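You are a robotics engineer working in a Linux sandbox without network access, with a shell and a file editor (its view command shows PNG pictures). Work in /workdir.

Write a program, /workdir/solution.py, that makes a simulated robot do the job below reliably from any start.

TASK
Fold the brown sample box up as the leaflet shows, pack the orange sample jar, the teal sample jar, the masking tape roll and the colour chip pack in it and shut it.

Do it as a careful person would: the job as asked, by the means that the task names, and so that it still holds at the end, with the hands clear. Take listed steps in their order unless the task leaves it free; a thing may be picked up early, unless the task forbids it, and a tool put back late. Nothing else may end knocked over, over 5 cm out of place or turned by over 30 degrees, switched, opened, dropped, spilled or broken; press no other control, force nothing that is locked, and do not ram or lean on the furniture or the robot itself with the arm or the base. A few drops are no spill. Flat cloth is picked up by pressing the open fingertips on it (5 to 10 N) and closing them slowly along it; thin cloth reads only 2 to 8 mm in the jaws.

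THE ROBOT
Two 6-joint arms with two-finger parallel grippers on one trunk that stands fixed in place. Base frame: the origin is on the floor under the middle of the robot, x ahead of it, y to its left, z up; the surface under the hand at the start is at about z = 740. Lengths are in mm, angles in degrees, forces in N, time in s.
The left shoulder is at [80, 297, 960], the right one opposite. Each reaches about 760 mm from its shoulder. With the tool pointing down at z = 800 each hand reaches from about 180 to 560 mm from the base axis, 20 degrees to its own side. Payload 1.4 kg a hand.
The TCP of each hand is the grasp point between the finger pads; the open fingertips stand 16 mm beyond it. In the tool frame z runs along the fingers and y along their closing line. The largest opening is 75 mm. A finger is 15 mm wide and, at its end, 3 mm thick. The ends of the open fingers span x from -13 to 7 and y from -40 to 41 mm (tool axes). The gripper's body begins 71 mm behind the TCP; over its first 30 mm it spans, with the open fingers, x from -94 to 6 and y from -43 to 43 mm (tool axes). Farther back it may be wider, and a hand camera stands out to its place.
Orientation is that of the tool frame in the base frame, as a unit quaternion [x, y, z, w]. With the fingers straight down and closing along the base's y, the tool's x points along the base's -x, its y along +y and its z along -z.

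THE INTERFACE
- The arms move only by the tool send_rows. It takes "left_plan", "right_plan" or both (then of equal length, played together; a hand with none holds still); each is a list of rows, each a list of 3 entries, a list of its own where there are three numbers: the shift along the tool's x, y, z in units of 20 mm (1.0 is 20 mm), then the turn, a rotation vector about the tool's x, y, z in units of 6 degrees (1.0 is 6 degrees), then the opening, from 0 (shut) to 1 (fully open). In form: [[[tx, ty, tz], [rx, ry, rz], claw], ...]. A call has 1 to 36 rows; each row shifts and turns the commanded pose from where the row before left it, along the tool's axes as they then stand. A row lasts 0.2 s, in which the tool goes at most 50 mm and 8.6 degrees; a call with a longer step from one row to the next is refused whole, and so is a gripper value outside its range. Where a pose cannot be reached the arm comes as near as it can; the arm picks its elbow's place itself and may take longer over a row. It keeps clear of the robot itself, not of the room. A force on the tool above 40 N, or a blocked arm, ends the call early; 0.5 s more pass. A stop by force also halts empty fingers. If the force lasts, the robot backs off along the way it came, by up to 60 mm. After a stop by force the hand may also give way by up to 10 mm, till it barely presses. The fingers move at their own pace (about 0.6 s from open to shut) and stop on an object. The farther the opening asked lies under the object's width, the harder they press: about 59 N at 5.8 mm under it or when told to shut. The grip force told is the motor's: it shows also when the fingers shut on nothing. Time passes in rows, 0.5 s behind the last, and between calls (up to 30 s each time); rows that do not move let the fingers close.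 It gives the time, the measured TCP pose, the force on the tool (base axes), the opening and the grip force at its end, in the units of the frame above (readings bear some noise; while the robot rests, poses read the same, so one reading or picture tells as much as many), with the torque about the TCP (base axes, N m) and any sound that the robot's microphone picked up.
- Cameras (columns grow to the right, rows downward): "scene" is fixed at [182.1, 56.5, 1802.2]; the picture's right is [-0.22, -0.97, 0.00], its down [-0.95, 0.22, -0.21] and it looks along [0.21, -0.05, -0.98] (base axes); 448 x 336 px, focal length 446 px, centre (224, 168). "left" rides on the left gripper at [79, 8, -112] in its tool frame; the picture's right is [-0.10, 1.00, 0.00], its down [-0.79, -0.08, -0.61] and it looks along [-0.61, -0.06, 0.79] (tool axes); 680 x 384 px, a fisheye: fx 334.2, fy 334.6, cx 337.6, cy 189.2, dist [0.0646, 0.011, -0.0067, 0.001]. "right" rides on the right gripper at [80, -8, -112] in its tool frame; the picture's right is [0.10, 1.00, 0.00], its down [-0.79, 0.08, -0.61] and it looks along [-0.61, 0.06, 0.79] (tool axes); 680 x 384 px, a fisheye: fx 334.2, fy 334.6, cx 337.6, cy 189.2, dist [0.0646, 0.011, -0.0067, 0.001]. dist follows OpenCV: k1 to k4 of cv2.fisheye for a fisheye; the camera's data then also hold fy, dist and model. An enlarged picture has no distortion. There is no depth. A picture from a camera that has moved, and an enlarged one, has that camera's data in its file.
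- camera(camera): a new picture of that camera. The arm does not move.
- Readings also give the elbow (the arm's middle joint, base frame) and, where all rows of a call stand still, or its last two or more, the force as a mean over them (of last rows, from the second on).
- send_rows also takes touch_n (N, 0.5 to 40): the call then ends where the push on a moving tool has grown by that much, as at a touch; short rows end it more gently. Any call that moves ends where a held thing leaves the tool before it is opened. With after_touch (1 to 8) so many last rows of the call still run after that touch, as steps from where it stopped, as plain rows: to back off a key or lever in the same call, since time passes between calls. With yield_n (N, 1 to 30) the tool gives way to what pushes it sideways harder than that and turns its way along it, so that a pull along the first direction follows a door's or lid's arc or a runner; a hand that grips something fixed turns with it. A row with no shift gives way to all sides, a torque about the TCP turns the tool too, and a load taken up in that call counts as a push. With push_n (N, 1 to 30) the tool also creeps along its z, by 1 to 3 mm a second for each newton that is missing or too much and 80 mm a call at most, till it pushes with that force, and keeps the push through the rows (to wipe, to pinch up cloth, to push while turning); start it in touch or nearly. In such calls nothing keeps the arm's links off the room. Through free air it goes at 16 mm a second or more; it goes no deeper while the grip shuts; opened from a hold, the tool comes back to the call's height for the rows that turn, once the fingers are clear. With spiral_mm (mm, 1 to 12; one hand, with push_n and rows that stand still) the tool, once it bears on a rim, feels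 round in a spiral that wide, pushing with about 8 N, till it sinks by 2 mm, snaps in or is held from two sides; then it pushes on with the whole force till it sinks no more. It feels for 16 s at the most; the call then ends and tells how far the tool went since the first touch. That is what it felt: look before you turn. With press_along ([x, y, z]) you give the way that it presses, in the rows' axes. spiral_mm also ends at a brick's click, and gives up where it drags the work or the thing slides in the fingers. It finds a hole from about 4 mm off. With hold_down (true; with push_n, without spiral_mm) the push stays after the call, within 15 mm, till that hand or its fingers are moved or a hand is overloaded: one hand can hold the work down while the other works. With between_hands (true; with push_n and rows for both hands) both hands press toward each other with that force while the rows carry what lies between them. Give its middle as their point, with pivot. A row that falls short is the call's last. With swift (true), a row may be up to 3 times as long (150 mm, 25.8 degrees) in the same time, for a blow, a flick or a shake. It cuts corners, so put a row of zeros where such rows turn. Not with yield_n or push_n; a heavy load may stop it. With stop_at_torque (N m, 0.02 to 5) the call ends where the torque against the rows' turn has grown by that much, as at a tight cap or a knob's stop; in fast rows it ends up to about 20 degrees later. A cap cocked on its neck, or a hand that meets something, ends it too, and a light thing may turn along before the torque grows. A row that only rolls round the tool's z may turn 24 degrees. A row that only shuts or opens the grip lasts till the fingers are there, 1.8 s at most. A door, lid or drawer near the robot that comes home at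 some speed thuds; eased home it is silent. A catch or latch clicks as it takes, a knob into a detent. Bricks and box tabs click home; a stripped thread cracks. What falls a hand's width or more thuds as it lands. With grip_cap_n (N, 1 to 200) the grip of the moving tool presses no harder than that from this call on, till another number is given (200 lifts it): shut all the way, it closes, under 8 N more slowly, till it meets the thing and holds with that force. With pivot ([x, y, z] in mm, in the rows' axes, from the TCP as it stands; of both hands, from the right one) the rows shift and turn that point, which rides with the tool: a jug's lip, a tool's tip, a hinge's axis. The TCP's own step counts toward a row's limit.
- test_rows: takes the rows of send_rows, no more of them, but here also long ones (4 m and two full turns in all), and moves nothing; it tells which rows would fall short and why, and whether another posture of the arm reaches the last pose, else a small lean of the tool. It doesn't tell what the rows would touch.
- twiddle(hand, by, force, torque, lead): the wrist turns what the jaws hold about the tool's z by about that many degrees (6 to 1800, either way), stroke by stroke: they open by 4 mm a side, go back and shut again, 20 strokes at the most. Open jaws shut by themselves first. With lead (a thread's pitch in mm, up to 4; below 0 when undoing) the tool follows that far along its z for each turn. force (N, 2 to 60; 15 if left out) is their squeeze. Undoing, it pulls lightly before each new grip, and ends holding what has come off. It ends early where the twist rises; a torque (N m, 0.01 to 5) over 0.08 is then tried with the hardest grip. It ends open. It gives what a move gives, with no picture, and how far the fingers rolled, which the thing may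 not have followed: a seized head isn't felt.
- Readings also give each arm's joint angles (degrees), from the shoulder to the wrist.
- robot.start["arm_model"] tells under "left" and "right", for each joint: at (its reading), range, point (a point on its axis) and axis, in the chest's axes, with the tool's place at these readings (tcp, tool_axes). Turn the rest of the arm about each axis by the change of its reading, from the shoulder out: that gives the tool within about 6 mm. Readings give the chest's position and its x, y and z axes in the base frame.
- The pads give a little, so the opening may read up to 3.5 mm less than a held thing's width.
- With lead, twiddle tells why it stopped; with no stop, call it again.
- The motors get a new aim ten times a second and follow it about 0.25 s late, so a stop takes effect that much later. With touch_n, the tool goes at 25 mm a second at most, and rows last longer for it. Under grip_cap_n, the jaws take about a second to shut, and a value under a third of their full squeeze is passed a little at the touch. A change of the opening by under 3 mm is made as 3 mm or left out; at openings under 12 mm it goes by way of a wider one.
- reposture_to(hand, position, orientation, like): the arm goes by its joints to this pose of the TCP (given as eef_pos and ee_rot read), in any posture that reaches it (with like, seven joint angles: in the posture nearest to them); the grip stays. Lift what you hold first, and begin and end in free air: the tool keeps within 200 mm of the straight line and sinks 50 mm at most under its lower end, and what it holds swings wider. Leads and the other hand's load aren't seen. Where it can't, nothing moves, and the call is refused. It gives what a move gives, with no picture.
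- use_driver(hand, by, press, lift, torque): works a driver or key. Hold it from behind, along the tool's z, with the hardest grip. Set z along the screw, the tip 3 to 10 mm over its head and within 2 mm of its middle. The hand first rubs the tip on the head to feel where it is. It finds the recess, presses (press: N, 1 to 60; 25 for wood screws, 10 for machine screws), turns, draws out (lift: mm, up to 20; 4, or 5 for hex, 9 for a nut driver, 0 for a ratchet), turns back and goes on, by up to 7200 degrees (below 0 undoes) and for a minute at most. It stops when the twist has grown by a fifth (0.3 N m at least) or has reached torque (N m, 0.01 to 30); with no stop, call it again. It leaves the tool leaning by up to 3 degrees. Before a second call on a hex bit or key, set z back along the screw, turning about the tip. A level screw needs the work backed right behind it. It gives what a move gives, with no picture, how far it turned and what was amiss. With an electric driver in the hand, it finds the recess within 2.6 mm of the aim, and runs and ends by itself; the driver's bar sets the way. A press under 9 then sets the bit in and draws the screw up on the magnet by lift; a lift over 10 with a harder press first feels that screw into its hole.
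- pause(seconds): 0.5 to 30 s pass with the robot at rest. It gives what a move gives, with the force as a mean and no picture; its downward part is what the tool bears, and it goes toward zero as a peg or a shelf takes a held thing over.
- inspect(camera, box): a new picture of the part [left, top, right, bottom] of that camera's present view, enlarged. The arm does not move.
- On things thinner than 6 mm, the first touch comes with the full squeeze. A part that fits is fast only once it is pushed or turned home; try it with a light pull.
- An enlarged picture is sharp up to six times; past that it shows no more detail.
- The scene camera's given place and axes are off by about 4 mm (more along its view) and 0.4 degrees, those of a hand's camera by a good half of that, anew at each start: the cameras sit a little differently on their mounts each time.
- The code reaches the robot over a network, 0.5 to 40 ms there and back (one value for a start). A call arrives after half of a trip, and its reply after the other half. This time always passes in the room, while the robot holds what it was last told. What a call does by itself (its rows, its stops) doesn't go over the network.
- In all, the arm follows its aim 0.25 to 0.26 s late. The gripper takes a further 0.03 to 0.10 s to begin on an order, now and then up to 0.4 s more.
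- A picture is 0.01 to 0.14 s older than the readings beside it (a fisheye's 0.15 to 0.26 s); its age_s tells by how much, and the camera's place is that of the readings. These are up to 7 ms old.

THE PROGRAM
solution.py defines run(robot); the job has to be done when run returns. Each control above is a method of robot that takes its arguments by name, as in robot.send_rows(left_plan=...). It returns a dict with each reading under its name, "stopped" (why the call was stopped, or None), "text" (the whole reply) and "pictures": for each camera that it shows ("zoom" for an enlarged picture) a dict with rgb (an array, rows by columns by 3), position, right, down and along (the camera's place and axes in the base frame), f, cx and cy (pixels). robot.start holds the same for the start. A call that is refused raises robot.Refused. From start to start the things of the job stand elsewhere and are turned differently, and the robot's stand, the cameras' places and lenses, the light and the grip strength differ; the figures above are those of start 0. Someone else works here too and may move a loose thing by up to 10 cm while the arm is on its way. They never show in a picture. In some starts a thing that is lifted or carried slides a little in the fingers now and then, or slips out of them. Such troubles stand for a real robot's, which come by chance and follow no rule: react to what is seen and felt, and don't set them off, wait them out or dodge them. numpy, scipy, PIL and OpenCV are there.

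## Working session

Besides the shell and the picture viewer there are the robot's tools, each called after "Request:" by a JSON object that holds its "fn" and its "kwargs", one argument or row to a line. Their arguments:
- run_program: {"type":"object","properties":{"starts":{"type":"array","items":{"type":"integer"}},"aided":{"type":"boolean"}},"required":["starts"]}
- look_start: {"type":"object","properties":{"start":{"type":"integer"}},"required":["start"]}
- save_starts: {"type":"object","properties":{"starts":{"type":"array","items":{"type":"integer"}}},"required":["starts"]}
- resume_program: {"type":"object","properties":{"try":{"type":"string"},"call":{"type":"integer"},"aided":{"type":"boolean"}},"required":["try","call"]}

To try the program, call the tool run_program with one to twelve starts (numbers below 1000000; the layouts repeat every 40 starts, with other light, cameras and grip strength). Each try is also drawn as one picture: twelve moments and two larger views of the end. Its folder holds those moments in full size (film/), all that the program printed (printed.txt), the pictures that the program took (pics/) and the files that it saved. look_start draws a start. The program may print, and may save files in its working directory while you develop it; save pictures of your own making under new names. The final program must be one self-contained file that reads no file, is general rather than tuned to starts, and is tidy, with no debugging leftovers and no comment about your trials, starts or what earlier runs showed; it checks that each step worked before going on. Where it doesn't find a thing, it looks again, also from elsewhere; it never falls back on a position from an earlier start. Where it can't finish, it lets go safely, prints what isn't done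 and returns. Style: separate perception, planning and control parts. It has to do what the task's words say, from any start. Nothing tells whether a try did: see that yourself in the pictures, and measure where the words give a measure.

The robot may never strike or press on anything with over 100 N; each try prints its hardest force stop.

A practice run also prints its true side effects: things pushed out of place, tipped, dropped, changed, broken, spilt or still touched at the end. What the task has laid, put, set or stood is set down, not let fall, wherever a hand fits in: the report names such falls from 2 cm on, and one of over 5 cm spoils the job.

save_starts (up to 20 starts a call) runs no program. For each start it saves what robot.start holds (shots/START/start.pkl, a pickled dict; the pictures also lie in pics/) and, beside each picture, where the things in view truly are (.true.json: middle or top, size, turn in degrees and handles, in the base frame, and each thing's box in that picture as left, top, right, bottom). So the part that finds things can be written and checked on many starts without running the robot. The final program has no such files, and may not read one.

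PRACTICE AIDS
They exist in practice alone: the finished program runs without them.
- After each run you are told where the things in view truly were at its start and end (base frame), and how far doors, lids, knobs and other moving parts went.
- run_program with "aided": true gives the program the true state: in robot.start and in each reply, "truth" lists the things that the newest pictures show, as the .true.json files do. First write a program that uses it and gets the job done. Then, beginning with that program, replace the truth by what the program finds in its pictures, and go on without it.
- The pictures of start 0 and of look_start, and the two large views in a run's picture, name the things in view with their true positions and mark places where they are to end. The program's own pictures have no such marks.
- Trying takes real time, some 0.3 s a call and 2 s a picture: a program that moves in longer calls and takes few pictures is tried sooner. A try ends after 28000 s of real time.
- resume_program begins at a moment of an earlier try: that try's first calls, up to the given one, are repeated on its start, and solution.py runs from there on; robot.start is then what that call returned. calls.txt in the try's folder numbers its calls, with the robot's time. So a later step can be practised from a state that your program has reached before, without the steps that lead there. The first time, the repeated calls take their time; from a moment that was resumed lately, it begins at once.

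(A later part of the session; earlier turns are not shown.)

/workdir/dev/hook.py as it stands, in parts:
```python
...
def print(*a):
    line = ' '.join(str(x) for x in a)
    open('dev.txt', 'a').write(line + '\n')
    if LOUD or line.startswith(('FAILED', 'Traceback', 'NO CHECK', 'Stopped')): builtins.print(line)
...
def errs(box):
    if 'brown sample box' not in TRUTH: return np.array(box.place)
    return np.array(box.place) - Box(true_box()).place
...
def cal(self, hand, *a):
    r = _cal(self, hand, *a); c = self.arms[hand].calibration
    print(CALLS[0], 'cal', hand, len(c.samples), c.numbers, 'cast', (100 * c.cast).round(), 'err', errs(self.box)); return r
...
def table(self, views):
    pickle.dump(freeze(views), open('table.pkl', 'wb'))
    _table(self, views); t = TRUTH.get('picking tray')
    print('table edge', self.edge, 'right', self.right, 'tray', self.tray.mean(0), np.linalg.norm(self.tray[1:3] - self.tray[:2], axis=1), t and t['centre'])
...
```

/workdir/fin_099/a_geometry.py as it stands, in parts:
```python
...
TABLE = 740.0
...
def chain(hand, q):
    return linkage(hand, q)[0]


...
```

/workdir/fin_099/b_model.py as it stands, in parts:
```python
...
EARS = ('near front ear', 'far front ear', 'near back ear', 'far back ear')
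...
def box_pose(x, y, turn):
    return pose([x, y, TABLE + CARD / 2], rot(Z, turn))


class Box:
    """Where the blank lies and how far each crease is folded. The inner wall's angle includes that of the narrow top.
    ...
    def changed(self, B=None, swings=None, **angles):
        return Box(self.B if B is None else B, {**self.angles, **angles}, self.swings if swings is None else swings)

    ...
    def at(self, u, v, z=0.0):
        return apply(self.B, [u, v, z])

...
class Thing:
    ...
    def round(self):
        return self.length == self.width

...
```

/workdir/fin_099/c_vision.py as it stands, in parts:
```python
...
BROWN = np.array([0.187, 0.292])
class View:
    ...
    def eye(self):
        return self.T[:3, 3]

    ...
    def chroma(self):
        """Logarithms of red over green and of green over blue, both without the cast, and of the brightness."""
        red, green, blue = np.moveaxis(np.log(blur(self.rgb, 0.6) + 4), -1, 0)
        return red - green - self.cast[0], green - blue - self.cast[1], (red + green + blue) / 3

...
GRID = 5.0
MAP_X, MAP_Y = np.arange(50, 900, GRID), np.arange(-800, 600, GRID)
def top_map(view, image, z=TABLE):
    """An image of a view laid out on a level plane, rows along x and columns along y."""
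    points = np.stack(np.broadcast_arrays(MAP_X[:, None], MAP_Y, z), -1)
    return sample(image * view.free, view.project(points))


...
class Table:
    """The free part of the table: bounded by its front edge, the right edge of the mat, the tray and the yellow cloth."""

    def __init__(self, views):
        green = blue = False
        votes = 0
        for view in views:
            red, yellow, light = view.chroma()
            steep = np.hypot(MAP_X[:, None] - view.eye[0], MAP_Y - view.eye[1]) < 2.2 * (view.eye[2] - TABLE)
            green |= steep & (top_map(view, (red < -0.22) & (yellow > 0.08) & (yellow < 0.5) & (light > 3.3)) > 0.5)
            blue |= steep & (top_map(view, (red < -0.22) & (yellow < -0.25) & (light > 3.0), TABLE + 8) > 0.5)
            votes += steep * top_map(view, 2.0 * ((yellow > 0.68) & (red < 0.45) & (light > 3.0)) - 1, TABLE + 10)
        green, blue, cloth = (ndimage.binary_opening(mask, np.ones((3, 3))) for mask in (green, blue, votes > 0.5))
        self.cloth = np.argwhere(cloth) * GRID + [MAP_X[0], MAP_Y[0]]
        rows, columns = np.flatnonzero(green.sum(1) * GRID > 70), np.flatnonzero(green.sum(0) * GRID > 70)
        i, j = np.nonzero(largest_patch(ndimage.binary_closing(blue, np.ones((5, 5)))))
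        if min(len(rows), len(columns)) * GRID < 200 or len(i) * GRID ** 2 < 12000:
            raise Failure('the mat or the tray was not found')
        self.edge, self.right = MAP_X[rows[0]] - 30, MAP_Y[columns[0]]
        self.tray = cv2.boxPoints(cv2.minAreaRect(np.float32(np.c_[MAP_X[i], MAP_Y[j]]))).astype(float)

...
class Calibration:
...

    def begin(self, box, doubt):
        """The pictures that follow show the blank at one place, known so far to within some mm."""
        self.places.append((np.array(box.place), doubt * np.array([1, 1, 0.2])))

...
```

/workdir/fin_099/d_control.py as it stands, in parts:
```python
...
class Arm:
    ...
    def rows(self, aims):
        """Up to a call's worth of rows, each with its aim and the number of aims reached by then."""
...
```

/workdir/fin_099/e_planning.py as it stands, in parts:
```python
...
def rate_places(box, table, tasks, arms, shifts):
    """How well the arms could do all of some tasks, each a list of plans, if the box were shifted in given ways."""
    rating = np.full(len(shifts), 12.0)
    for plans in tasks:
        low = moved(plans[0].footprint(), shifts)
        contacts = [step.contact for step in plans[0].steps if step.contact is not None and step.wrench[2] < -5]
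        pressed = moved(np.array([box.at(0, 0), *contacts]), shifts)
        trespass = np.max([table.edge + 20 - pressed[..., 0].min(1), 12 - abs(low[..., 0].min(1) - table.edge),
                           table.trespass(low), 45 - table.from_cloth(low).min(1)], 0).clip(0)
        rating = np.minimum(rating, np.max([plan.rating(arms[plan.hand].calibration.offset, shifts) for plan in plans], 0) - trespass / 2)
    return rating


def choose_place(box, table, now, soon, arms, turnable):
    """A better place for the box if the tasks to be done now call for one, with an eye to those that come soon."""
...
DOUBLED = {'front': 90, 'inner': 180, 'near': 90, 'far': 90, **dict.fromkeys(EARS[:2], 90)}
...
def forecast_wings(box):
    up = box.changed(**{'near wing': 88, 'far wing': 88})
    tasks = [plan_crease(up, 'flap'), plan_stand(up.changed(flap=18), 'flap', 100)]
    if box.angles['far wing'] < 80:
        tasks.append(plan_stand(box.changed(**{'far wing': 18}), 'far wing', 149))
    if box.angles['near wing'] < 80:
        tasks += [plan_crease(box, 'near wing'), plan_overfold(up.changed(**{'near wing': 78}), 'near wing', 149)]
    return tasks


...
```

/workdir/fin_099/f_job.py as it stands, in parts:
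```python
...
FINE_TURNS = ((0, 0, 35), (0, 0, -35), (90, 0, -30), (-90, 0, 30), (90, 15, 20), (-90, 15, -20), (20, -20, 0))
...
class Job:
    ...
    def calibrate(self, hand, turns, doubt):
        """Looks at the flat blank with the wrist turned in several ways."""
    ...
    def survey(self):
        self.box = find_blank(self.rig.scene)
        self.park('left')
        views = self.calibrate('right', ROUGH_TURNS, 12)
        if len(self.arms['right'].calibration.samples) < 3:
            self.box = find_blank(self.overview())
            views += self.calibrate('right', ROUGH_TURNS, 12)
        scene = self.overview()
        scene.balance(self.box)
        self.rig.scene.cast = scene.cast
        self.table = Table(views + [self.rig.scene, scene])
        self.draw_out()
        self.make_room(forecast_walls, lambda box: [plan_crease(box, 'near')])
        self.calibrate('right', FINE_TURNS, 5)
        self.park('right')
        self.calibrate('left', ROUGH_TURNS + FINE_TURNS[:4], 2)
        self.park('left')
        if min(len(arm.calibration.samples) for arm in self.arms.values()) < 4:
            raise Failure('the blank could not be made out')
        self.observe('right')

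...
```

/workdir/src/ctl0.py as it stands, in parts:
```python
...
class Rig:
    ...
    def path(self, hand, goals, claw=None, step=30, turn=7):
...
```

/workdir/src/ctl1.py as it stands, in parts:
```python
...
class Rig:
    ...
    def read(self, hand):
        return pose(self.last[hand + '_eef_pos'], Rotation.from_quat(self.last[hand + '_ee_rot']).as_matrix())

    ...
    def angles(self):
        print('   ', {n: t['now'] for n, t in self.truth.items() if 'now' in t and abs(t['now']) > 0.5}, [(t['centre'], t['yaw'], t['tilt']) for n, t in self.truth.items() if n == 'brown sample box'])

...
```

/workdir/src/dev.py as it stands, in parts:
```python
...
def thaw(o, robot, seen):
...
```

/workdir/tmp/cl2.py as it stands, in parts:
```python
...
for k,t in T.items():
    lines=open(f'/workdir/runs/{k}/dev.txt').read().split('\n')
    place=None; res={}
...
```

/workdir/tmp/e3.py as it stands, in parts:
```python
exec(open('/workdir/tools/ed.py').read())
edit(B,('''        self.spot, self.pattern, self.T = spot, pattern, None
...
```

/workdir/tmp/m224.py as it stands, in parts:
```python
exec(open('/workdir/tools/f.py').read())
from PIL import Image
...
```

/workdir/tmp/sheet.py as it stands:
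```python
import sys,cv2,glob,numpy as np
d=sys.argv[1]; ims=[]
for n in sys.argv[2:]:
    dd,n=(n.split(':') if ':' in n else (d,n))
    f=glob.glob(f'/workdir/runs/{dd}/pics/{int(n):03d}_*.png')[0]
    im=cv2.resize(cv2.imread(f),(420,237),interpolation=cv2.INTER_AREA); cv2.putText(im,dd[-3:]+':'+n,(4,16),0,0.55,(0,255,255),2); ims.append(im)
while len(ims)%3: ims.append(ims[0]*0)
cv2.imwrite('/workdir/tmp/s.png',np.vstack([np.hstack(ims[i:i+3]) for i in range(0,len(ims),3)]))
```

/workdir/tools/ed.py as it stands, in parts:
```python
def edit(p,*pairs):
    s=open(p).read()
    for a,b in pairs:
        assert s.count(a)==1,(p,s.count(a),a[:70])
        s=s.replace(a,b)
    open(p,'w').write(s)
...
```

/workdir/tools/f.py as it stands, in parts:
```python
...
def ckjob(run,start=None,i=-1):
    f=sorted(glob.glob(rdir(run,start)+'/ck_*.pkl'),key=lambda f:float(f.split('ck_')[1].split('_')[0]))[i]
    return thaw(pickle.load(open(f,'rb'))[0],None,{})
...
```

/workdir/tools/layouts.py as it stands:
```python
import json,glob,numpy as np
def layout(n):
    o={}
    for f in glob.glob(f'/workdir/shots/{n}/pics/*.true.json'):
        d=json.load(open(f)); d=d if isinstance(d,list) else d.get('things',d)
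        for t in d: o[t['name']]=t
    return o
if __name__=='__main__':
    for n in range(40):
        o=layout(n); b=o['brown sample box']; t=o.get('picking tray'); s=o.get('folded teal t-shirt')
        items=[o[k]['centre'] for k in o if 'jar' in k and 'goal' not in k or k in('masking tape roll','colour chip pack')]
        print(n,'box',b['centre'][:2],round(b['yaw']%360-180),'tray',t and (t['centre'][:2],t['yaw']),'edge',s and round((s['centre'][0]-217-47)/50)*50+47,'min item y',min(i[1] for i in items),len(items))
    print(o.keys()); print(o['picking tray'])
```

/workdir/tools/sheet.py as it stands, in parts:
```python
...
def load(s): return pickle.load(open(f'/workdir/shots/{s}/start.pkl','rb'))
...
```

View /workdir/tmp/s.png

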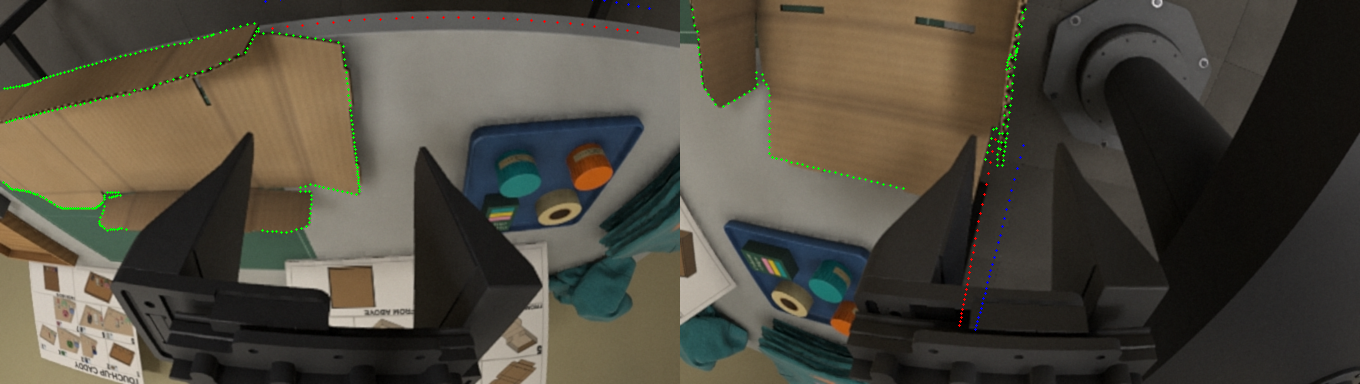

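```bash
cd /workdir && cat > tmp/ed1.py <<'E'
exec(open('/workdir/tools/f.py').read())
import os
part=int(sys.argv[1])
for i,f in enumerate(sorted(glob.glob('/workdir/runs/09[2-8]_*/table.pkl'))):
    if i%2!=part: continue
    d=os.path.dirname(f); k=os.path.basename(d)
    cks=sorted(glob.glob(d+'/ck_*.pkl'),key=lambda f:float(f.split('ck_')[1].split('_')[0]))
    if not cks: continue
    o,tr,_,_=pickle.load(open(cks[0],'rb')); job=thaw(o,None,{})
    sx=tr['folded teal t-shirt']['centre'][0] if 'folded teal t-shirt' in tr else None
    if sx is None: continue
    base=50*round((sx-368)/50)+150
    views=thaw(pickle.load(open(f,'rb')),None,{}); per=[]
    for view in views:
        if not hasattr(view,'cast'): view.cast=np.subtract(view.brown or BROWN,BROWN)
        red,yellow,light=view.chroma()
        steep = np.hypot(MAP_X[:, None] - view.eye[0], MAP_Y - view.eye[1]) < 2.2 * (view.eye[2] - TABLE)
        g=ndimage.binary_opening(steep & (top_map(view, (red < -0.22) & (yellow > 0.08) & (yellow < 0.5) & (light > 3.3)) > 0.5),np.ones((3,3)))
        r=np.flatnonzero(g.sum(1)*GRID>40); per.append(int(MAP_X[r[0]]-30-base) if len(r) else None)
    over=[]; errs=[]
    lines=open(d+'/dev.txt').read().split('\n'); place=None
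    for l in lines:
        m=re.match(r'\d+\s+see\+* [\d.]+\s+\[([^\]]*)\] err \[([^\]]*)\]',l)
        if m: place=np.array(m[1].split(),float); err=np.array(m[2].split(),float)
        m=re.match(r'\d+-\d+ ear near (front|back)',l)
        if m:
            b=Box(box_pose(*(place-err))); over.append(m[1][0]+'%d/%d'%(b.at(-91.5,84)[0]-base,b.at(-91.5,-84)[0]-base)); errs.append(err[0])
    print(k[:3],k[9:],base,'est %+d'%(job.table.edge-base),'boxerr %+d'%np.mean(errs or [0]),per,*over)
E
(python3 tmp/ed1.py 0 > tmp/o0 2>&1 & python3 tmp/ed1.py 1 > tmp/o1 2>&1; wait); cat tmp/o0 tmp/o1 | sort -k3,3n | sed 's/None/-/g; s/,//g'
```

```text
092 13 150 est +0 boxerr -16 [35 260 155 260 85 0 0] f158/160 b154/152
095 68 150 est +5 boxerr +12 [180 10 15 190 175 5 5] f133/142 b133/135
097 123 150 est +0 boxerr +5 [20 225 10 10 5 0 0] f169/140 b166/137
097 137 150 est +0 boxerr +0 [180 0 60 60 195 0 0] f164/152 b87/121 b77/92
097 140 150 est -20 boxerr -3 [-15 185 0 -15 -20 -5 -5] f154/148 b154/148 b160/151
097 157 150 est -5 boxerr -4 [205 -5 5 125 155 10 10] f165/148 b153/138
098 163 150 est +5 boxerr +4 [10 225 10 10 5 10 45] f173/156 b89/118 b89/115
098 173 150 est +5 boxerr -14 [45 260 175 255 75 5 5] f174/176 b167/165
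098 180 150 est -15 boxerr -5 [-15 190 0 -10 -15 -5 -5] f166/157 b134/140 b104/121
098 188 150 est +5 boxerr +10 [175 10 25 190 175 5 5] f182/161 b140/142 b133/131
098 197 150 est -5 boxerr -2 [180 -5 -5 120 150 0 0] f172/155 b146/148 b146/144
092 11 200 est -5 boxerr +24 [25 270 25 25 40 -5 -5] f125/57 b53/87
092 16 200 est -20 boxerr -18 [100 -20 -10 80 110 10 10] f117/134 f120/105 b97/118
092 18 200 est -5 boxerr -2 [160 0 10 80 120 -5 -5] f77/92 b81/96
092 19 200 est +5 boxerr +12 [135 10 10 55 145 5 5] f107/109 b101/107
092 21 200 est +10 boxerr +29 [30 230 30 30 25 10 205] f119/72 b142/110
092 46 200 est +0 boxerr +9 [145 10 25 25 175 0 0] f99/114 b95/110
095 65 200 est +15 boxerr +19 [85 20 20 70 90 15 15] f120/63 b115/98
095 71 200 est -5 boxerr -3 [275 290 -5 45 75 5 5] f118/86 b110/78 b83/77
095 72 200 est +0 boxerr +3 [55 5 5 40 70 0 0] f98/92 f101/69 b97/95 b78/93
097 120 200 est +5 boxerr +2 [230 5 80 220 255 5 5] f109/124 b108/123
097 121 200 est -25 boxerr -19 [25 -20 -25 -5 20 15 15] f102/119 b103/120
097 128 200 est +5 boxerr +4 [110 285 185 45 70 5 5] f98/92 b90/84 b74/89
098 160 200 est -15 boxerr +0 [195 -5 75 220 260 -15 -15] f124/118 b68/94
098 183 200 est -20 boxerr -18 [80 -20 -5 20 20 5 5] f113/130 b108/123
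098 193 200 est +0 boxerr -1 [145 0 0 110 145 10 10] f111/126 b113/130
092 66 250 est -15 boxerr -11 [-15 250 -15 -5 -20 10 15] f71/45 b70/44
095 62 250 est -15 boxerr -13 [10 270 -15 35 265 -5 -5] f35/50 b40/90
095 67 250 est -10 boxerr -7 [55 305 -5 40 70 -5 -5] f53/47 b51/42
095 75 250 est -10 boxerr -7 [60 -5 -10 40 75 20 20] f74/72 b70/64
095 79 250 est +5 boxerr +5 [15 260 80 25 255 5 5] f48/92 b49/93
097 124 250 est -5 boxerr -1 [40 -5 -5 25 100 0 0] f76/61 b69/48
098 174 250 est +0 boxerr +0 [95 0 10 95 135 5 5] f91/120 b33/93
098 186 250 est -10 boxerr -13 [-10 245 -10 -10 -15 0 160] f82/53 b76/55 b71/65
098 198 250 est +20 boxerr +9 [60 290 20 65 80 5 15] f41/43 b29/89
092 15 300 est -10 boxerr -10 [-10 215 -10 5 10 5 5] f26/9 f24/12 b16/14
092 2 300 est +0 boxerr -1 [60 270 0 40 70 0 0] f31/43 b2/62
092 50 300 est -10 boxerr -5 [30 5 -10 40 50 -10 -15] f18/72 b23/77
095 64 300 est +5 boxerr +18 [90 15 30 75 100 5 5] f46/12 b-11/32 b-6/40
095 69 300 est +5 boxerr -5 [90 5 -10 20 50 5 5] f17/15 b16/16
095 74 300 est -15 boxerr -16 [5 -10 -15 25 60 0 0] f9/9 b8/8
095 76 300 est +0 boxerr -4 [80 295 5 55 120 0 70] f42/42 b21/95
097 127 300 est -15 boxerr -13 [40 -5 -15 35 70 110 5] f12/10 b-4/69
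097 129 300 est +0 boxerr -10 [30 250 0 25 55 5 5] f20/20 b25/23 b14/29
097 130 300 est -10 boxerr -5 [50 -10 -10 40 55 0 0] f14/71 b15/72
098 190 300 est -10 boxerr -2 [-10 -5 -10 10 30 10 10] f57/13 b57/13
092 5 350 est -25 boxerr -14 [0 260 -25 -10 10 10 10] f0/2 b-17/32
097 132 350 est -5 boxerr -4 [-5 225 -5 -5 5 0 0] f2/4 b12/12
```

```bash
cd /workdir && cat > tmp/ed2.py <<'E'
exec(open('/workdir/tools/f.py').read())
import os
part=int(sys.argv[1])
for i,f in enumerate(sorted(glob.glob('/workdir/runs/09[2-8]_*/table.pkl')+glob.glob('/workdir/runs/08[79]_*/table.pkl'))):
    if i%2!=part: continue
    d=os.path.dirname(f); k=os.path.basename(d)
    cks=sorted(glob.glob(d+'/ck_*.pkl'),key=lambda f:float(f.split('ck_')[1].split('_')[0]))
    if not cks: continue
    o,tr,_,_=pickle.load(open(cks[0],'rb')); job=thaw(o,None,{})
    sx=tr['folded teal t-shirt']['centre'][0] if 'folded teal t-shirt' in tr else None
    if sx is None: continue
    base=50*round((sx-368)/50)+150
    if base<250: continue
    views=thaw(pickle.load(open(f,'rb')),None,{}); cal=job.arms['right'].calibration; res=[]
    for again in (0,1):
        green=False
        for view in views[:-2]:
            if not hasattr(view,'cast'): view.cast=np.subtract(view.brown or BROWN,BROWN)
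            if again: view.T=chain('right',view.q+cal.offset)@cal.mount
            red,yellow,light=view.chroma()
            steep = np.hypot(MAP_X[:, None] - view.eye[0], MAP_Y - view.eye[1]) < 2.2 * (view.eye[2] - TABLE)
            green|=steep & (top_map(view, (red < -0.22) & (yellow > 0.08) & (yellow < 0.5) & (light > 3.3)) > 0.5)
        g=ndimage.binary_opening(green,np.ones((3,3)))
        res.append(MAP_X[np.flatnonzero(g.sum(1)*GRID>70)[0]]-30-base)
    errs=[]
    for l in open(d+'/dev.txt').read().split('\n'):
        m=re.match(r'\d+\s+see\+* [\d.]+\s+\[([^\]]*)\] err \[([^\]]*)\]',l)
        if m: err=np.array(m[2].split(),float)
        if re.match(r'\d+-\d+ ear near (front|back)',l): errs.append(err[0])
    if errs: print('%s:%d[%+d %+d %+d]'%(k[9:],base,*(np.array([job.table.edge-base,*res])-np.mean(errs))),end=' ')
E
(python3 tmp/ed2.py 0 > tmp/o0 2>&1 & python3 tmp/ed2.py 1 > tmp/o1 2>&1; wait); cat tmp/o0 tmp/o1; echo; for s in 202 206; do ls runs/099_start$s/pics | grep png | tail -24 | tr '\n' ' ' | sed 's/.png//g'; echo; done
```

```text
15:300[+0 +0 -4] 2:300[+1 +1 +11] 50:300[-5 -5 +0] 62:250[-1 -1 -1] 74:300[+1 +1 -3] 76:300[+4 +59 +69] 127:300[-2 -2 -2] 129:300[+10 +10 +0] 132:350[+0 +0 +0] 186:250[+3 +3 +3] 190:300[-7 -7 -2] 5:350[-10 -10 +9] 66:250[-3 -3 -8] 64:300[-13 -3 +1] 67:250[-3 +2 -3] 69:300[+10 +10 +0] 75:250[-2 -2 -2] 79:250[+0 +10 +15] 124:250[-3 -3 +1] 130:300[-5 -5 +0] 174:250[+0 +0 +0] 198:250[+11 +166 -4] 
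738_right 743_left 754_left 762_left 765_left 768_left 779_left 788_left 791_left 803_left 812_left 815_left 825_left 833_left 838_right 840_right 844_left 852_right 865_left 868_left 871_left 874_left 889_right 892_right 
778_left 788_left 791_left 799_left 809_left 812_left 823_left 826_left 834_left 844_left 848_left 859_left 869_left 873_right 875_right 879_left 888_right 902_left 905_left 908_left 911_left 923_right 926_right 929_right 
```

```bash
cd /workdir && cat > tmp/e4.py <<'E'
exec(open('/workdir/tools/ed.py').read())
edit(C,('''    """The free part of the table: bounded by its front edge, the right edge of the mat, the tray and the yellow cloth."""
''','''    """The free part of the table: bounded by its front edge, the right edge of the mat, the tray and the yellow cloth.

    The front edge goes by the hand's camera, which also measures the box, as far as that has seen it.
    """
'''),
('green = blue = False','green = green_by_hand = blue = False'),
('''            green |= steep & (top_map(view, (red < -0.22) & (yellow > 0.08) & (yellow < 0.5) & (light > 3.3)) > 0.5)
''','''            mat = steep & (top_map(view, (red < -0.22) & (yellow > 0.08) & (yellow < 0.5) & (light > 3.3)) > 0.5)
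            green, green_by_hand = green | mat, green_by_hand | mat & (view.dist is not None)
'''),
('''        green, blue, cloth = (ndimage.binary_opening(mask, np.ones((3, 3))) for mask in (green, blue, votes > 0.5))
''','''        green, green_by_hand, blue, cloth = (ndimage.binary_opening(mask, np.ones((3, 3)))
                                             for mask in (green, green_by_hand, blue, votes > 0.5))
'''),
('''        self.edge, self.right = MAP_X[rows[0]] - 30, MAP_Y[columns[0]]
''','''        self.edge = MAP_X[green_by_hand.sum(1) * GRID > 70].min(initial=MAP_X[rows[0]] + 20) - 30
        self.right = MAP_Y[columns[0]]
'''),
('''    def begin(self, box, doubt):''','''    def revise(self, views):
        """Earlier views, by all that is known now."""
        for view in views:
            view.T, view.cast = chain(self.hand, view.q + self.offset) @ self.mount, self.cast
        return views

    def begin(self, box, doubt):'''))
edit(F,('''        for view in views:
            view.T, view.cast = chain(hand, view.q + calibration.offset) @ calibration.mount, calibration.cast
        return views
''','''        return calibration.revise(views)
'''),
('''        self.calibrate('right', FINE_TURNS, 5)
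''','''        self.calibrate('right', FINE_TURNS, 5)
        self.table = Table(self.arms['right'].calibration.revise(views) + [self.rig.scene, scene])
'''))
edit(E,('''        trespass = np.max([table.edge + 20 - pressed[..., 0].min(1), 12 -''','''        trespass = np.max([2 * (table.edge + 24 - pressed[..., 0].min(1)), 12 -'''))
E
python3 tmp/e4.py; cat > tmp/seq.py <<'E'
exec(open('/workdir/tools/f.py').read())
new=open('/workdir/fin/e_planning.py').read(); old=open('/workdir/fin_099/e_planning.py').read()
for k in sys.argv[1:]:
    d='/workdir/runs/'+k
    job=thaw(pickle.load(open(sorted(glob.glob(d+'/ck_*.pkl'),key=lambda f:float(f.split('ck_')[1].split('_')[0]))[0],'rb'))[0],None,{})
    views=thaw(pickle.load(open(d+'/table.pkl','rb')),None,{}); job.box.__dict__.setdefault('swings',())
    table=Table(job.arms['right'].calibration.revise(views[:-2])+views[-2:])
    print(k,'edge',job.table.edge,table.edge,'tray',table.tray.mean(0)-job.table.tray.mean(0))
    for src in (old,new):
        exec(src); box=job.box; out='  '
        seq=[('c',forecast_walls,plan_crease,('far',),{'far':20}),('s',forecast_walls,plan_stand,('far',148),{'far':88}),('c',forecast_walls,plan_crease,('near',),{'near':20}),('s',forecast_walls,plan_stand,('near',148),{'near':78}),('o',forecast_walls,plan_overfold,('near',148),{'near':88}),('i',forecast_ears,plan_crease,('inner',),{'inner':19})]
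        seq+=[('E',forecast_ears,plan_ear,(e,146),{e:87}) for e in EARS]+[('F',forecast_front,None,(),DOUBLED)]
        seq+=[(n,forecast_wings,p,a,r) for n,p,a,r in [('c',plan_crease,('far wing',),{'far wing':20}),('s',plan_stand,('far wing',149),{'far wing':88}),('c',plan_crease,('near wing',),{'near wing':20}),('s',plan_stand,('near wing',149),{'near wing':78}),('o',plan_overfold,('near wing',149),{'near wing':88})]]
        for n,fc,planner,args,res in seq:
            now=[list(planner(box,*args))] if planner else [list(x) for x in fc(box)]
            B=choose_place(box,table,now,fc(box) if planner else [],job.arms,box.angles['far']>60)
            if B is not None: box=box.changed(B); out+=' >[%d %d %d]'%tuple(np.round(box.place))
            out+=' %s%.0f'%(n,rate_places(box,table,now,job.arms,np.eye(4)[None])[0])
            if n=='E' and 'near' in args[0]: out+='(%d/%d)'%(box.at(-91.5,84)[0]-table.edge,box.at(-91.5,-84)[0]-table.edge)
            box=box.changed(**res)
        print(out,flush=True)
E
(python3 tmp/seq.py 092_start5 095_start64 095_start74 > tmp/o0 2>&1 & python3 tmp/seq.py 097_start132 097_start130 095_start76 > tmp/o1 2>&1; wait); cat tmp/o0 tmp/o1; python3 tmp/sheet.py 099_start202 833 838 840 099_start206:869 099_start206:873 099_start206:875
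```

```text
092_start5 edge 325.0 345.0 tray [2.1 0.5]
   c9 s7 c6 s5 >[440 -210 0] o0 i12 >[450 -230 0] E7(13/13) E7 E12(13/13) E12 F11 >[450 -200 0] c7 s12 >[520 -60 -15] c1 s5 >[510 -90 -20] o3
   c9 s7 >[470 -220 10] c1 s5 >[440 -220 0] o0 i12 >[460 -220 10] E-2(10/39) >[450 -220 10] E5 E12(0/29) E12 F11 >[530 -60 -15] c-36 s12 c8 s5 o6
095_start64 edge 305.0 320.0 tray [1.7 0.5]
   c11 >[430 -210 0] s9 >[440 -260 -15] c0 s5 o6 i12 E12(53/9) >[430 -270 -5] E5 E12(26/11) E12 >[430 -260 -5] F5 c10 s9 >[530 -120 -25] c-12 s5 >[520 -140 -30] o3
   c11 >[430 -210 0] s9 >[440 -270 20] c-9 s5 o4 i12 E12(5/62) E12 E12(5/62) >[440 -270 5] E7 >[440 -230 5] F-71 >[440 -210 0] c6 s12 >[420 -130 5] c1 s5 >[510 -120 -25] o3
095_start74 edge 285.0 280.0 tray [-1.1 -3.7]
   c12 s12 >[410 -230 -5] c6 s5 o10 i12 E12(46/31) E10 E12(46/31) E12 F10 c12 s12 c8 s4 >[470 -170 -25] o4
   c12 s12 >[410 -230 -5] c6 s5 o10 i12 E12(46/31) E10 E12(46/31) E12 F10 c12 s12 >[410 -190 0] c0 s5 o9
097_start132 edge 345.0 345.0 tray [0. 0.]
   c10 s9 >[460 -270 -15] c-0 s5 o4 i12 E12(48/4) >[450 -270 0] E-33 E12(13/13) E12 >[450 -240 0] F-55 >[450 -170 0] c7 s12 >[450 -140 5] c-0 s5 >[530 -150 -30] o1
   c10 s9 >[470 -270 10] c-12 s5 >[440 -270 0] o0 i12 >[460 -270 5] E-2(16/31) E11 E12(16/31) E10 >[450 -230 5] F-96 >[530 -70 -15] c0 s12 c6 s5 >[520 -80 -20] o3
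097_start130 edge 290.0 295.0 tray [2.1 3.3]
   c12 s12 c7 s4 o6 i12 E12(40/101) E12 E12(40/101) >[450 -280 10] E5 >[450 -260 -10] F-143 c12 s12 c7 s5 >[470 -170 -20] o3
   c12 s12 c7 s4 o6 i12 E12(40/101) E12 E12(40/101) >[450 -280 10] E5 >[450 -260 -10] F-143 c12 s12 >[420 -170 0] c2 s5 o6
095_start76 edge 300.0 320.0 tray [ 0. -5.]
   c12 s12 >[440 -220 -20] c2 s5 o6 >[430 -210 -10] i7 E12(34/5) E9 E12(34/5) E12 >[430 -210 0] F5 c12 s12 >[530 -150 -25] c5 s5 >[510 -140 -25] o3
   c12 s12 >[440 -220 -20] c-10 s5 o6 >[430 -210 -10] i7 E12(34/5) E9 E9(34/5) E12 >[430 -210 0] F5 c12 s12 >[500 -70 -15] c-2 s5 o6
```

View /workdir/tmp/s.png

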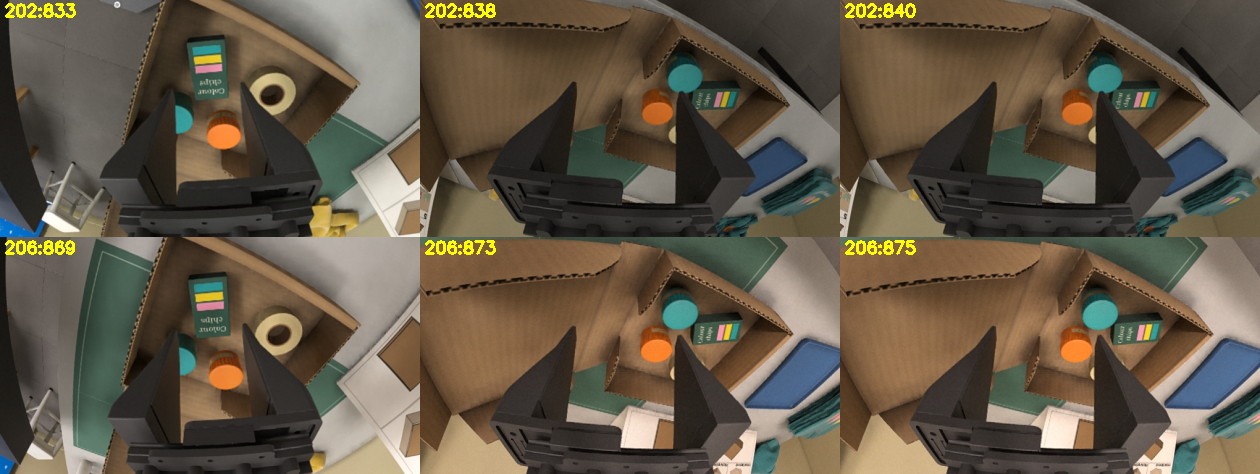

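```bash
cd /workdir && cmp solution.py solution_099.py && echo same && diff -r fin_099 fin; cat m.sh; ls runs | tail -30
```

```text
same
diff -r fin_099/c_vision.py fin/c_vision.py
361c361,364
<     """The free part of the table: bounded by its front edge, the right edge of the mat, the tray and the yellow cloth."""
---
>     """The free part of the table: bounded by its front edge, the right edge of the mat, the tray and the yellow cloth.
> 
>     The front edge goes by the hand's camera, which also measures the box, as far as that has seen it.
>     """
364c367
<         green = blue = False
---
>         green = green_by_hand = blue = False
369c372,373
<             green |= steep & (top_map(view, (red < -0.22) & (yellow > 0.08) & (yellow < 0.5) & (light > 3.3)) > 0.5)
---
>             mat = steep & (top_map(view, (red < -0.22) & (yellow > 0.08) & (yellow < 0.5) & (light > 3.3)) > 0.5)
>             green, green_by_hand = green | mat, green_by_hand | mat & (view.dist is not None)
372c376,377
<         green, blue, cloth = (ndimage.binary_opening(mask, np.ones((3, 3))) for mask in (green, blue, votes > 0.5))
---
>         green, green_by_hand, blue, cloth = (ndimage.binary_opening(mask, np.ones((3, 3)))
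>                                              for mask in (green, green_by_hand, blue, votes > 0.5))
378c383,384
<         self.edge, self.right = MAP_X[rows[0]] - 30, MAP_Y[columns[0]]
---
>         self.edge = MAP_X[green_by_hand.sum(1) * GRID > 70].min(initial=MAP_X[rows[0]] + 20) - 30
>         self.right = MAP_Y[columns[0]]
486a493,498
> 
>     def revise(self, views):
>         """Earlier views, by all that is known now."""
>         for view in views:
>             view.T, view.cast = chain(self.hand, view.q + self.offset) @ self.mount, self.cast
>         return views
diff -r fin_099/e_planning.py fin/e_planning.py
131c131
<         trespass = np.max([table.edge + 20 - pressed[..., 0].min(1), 12 - abs(low[..., 0].min(1) - table.edge),
---
>         trespass = np.max([2 * (table.edge + 24 - pressed[..., 0].min(1)), 12 - abs(low[..., 0].min(1) - table.edge),
diff -r fin_099/f_job.py fin/f_job.py
169,171c169
<         for view in views:
<             view.T, view.cast = chain(hand, view.q + calibration.offset) @ calibration.mount, calibration.cast
<         return views
---
>         return calibration.revise(views)
232a231
>         self.table = Table(self.arms['right'].calibration.revise(views) + [self.rig.scene, scene])
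#!/bin/bash
# m.sh [final] | m.sh 'python statements appended after the hook' [files]
cd /workdir
if [ "$1" = final ]; then cat fin/*.py > solution.py; else s="$1"; shift; (cat fin/*.py dev/hook.py "$@"; echo "$s") > solution.py; fi
python3 -m py_compile solution.py
097_start129
097_start130
097_start132
097_start137
097_start140
097_start157
098_start160
098_start163
098_start173
098_start174
098_start180
098_start183
098_start186
098_start188
098_start190
098_start193
098_start197
098_start198
099_start201
099_start202
099_start205
099_start206
099_start211
099_start215
099_start216
099_start218
099_start219
099_start221
099_start222
099_start224
```

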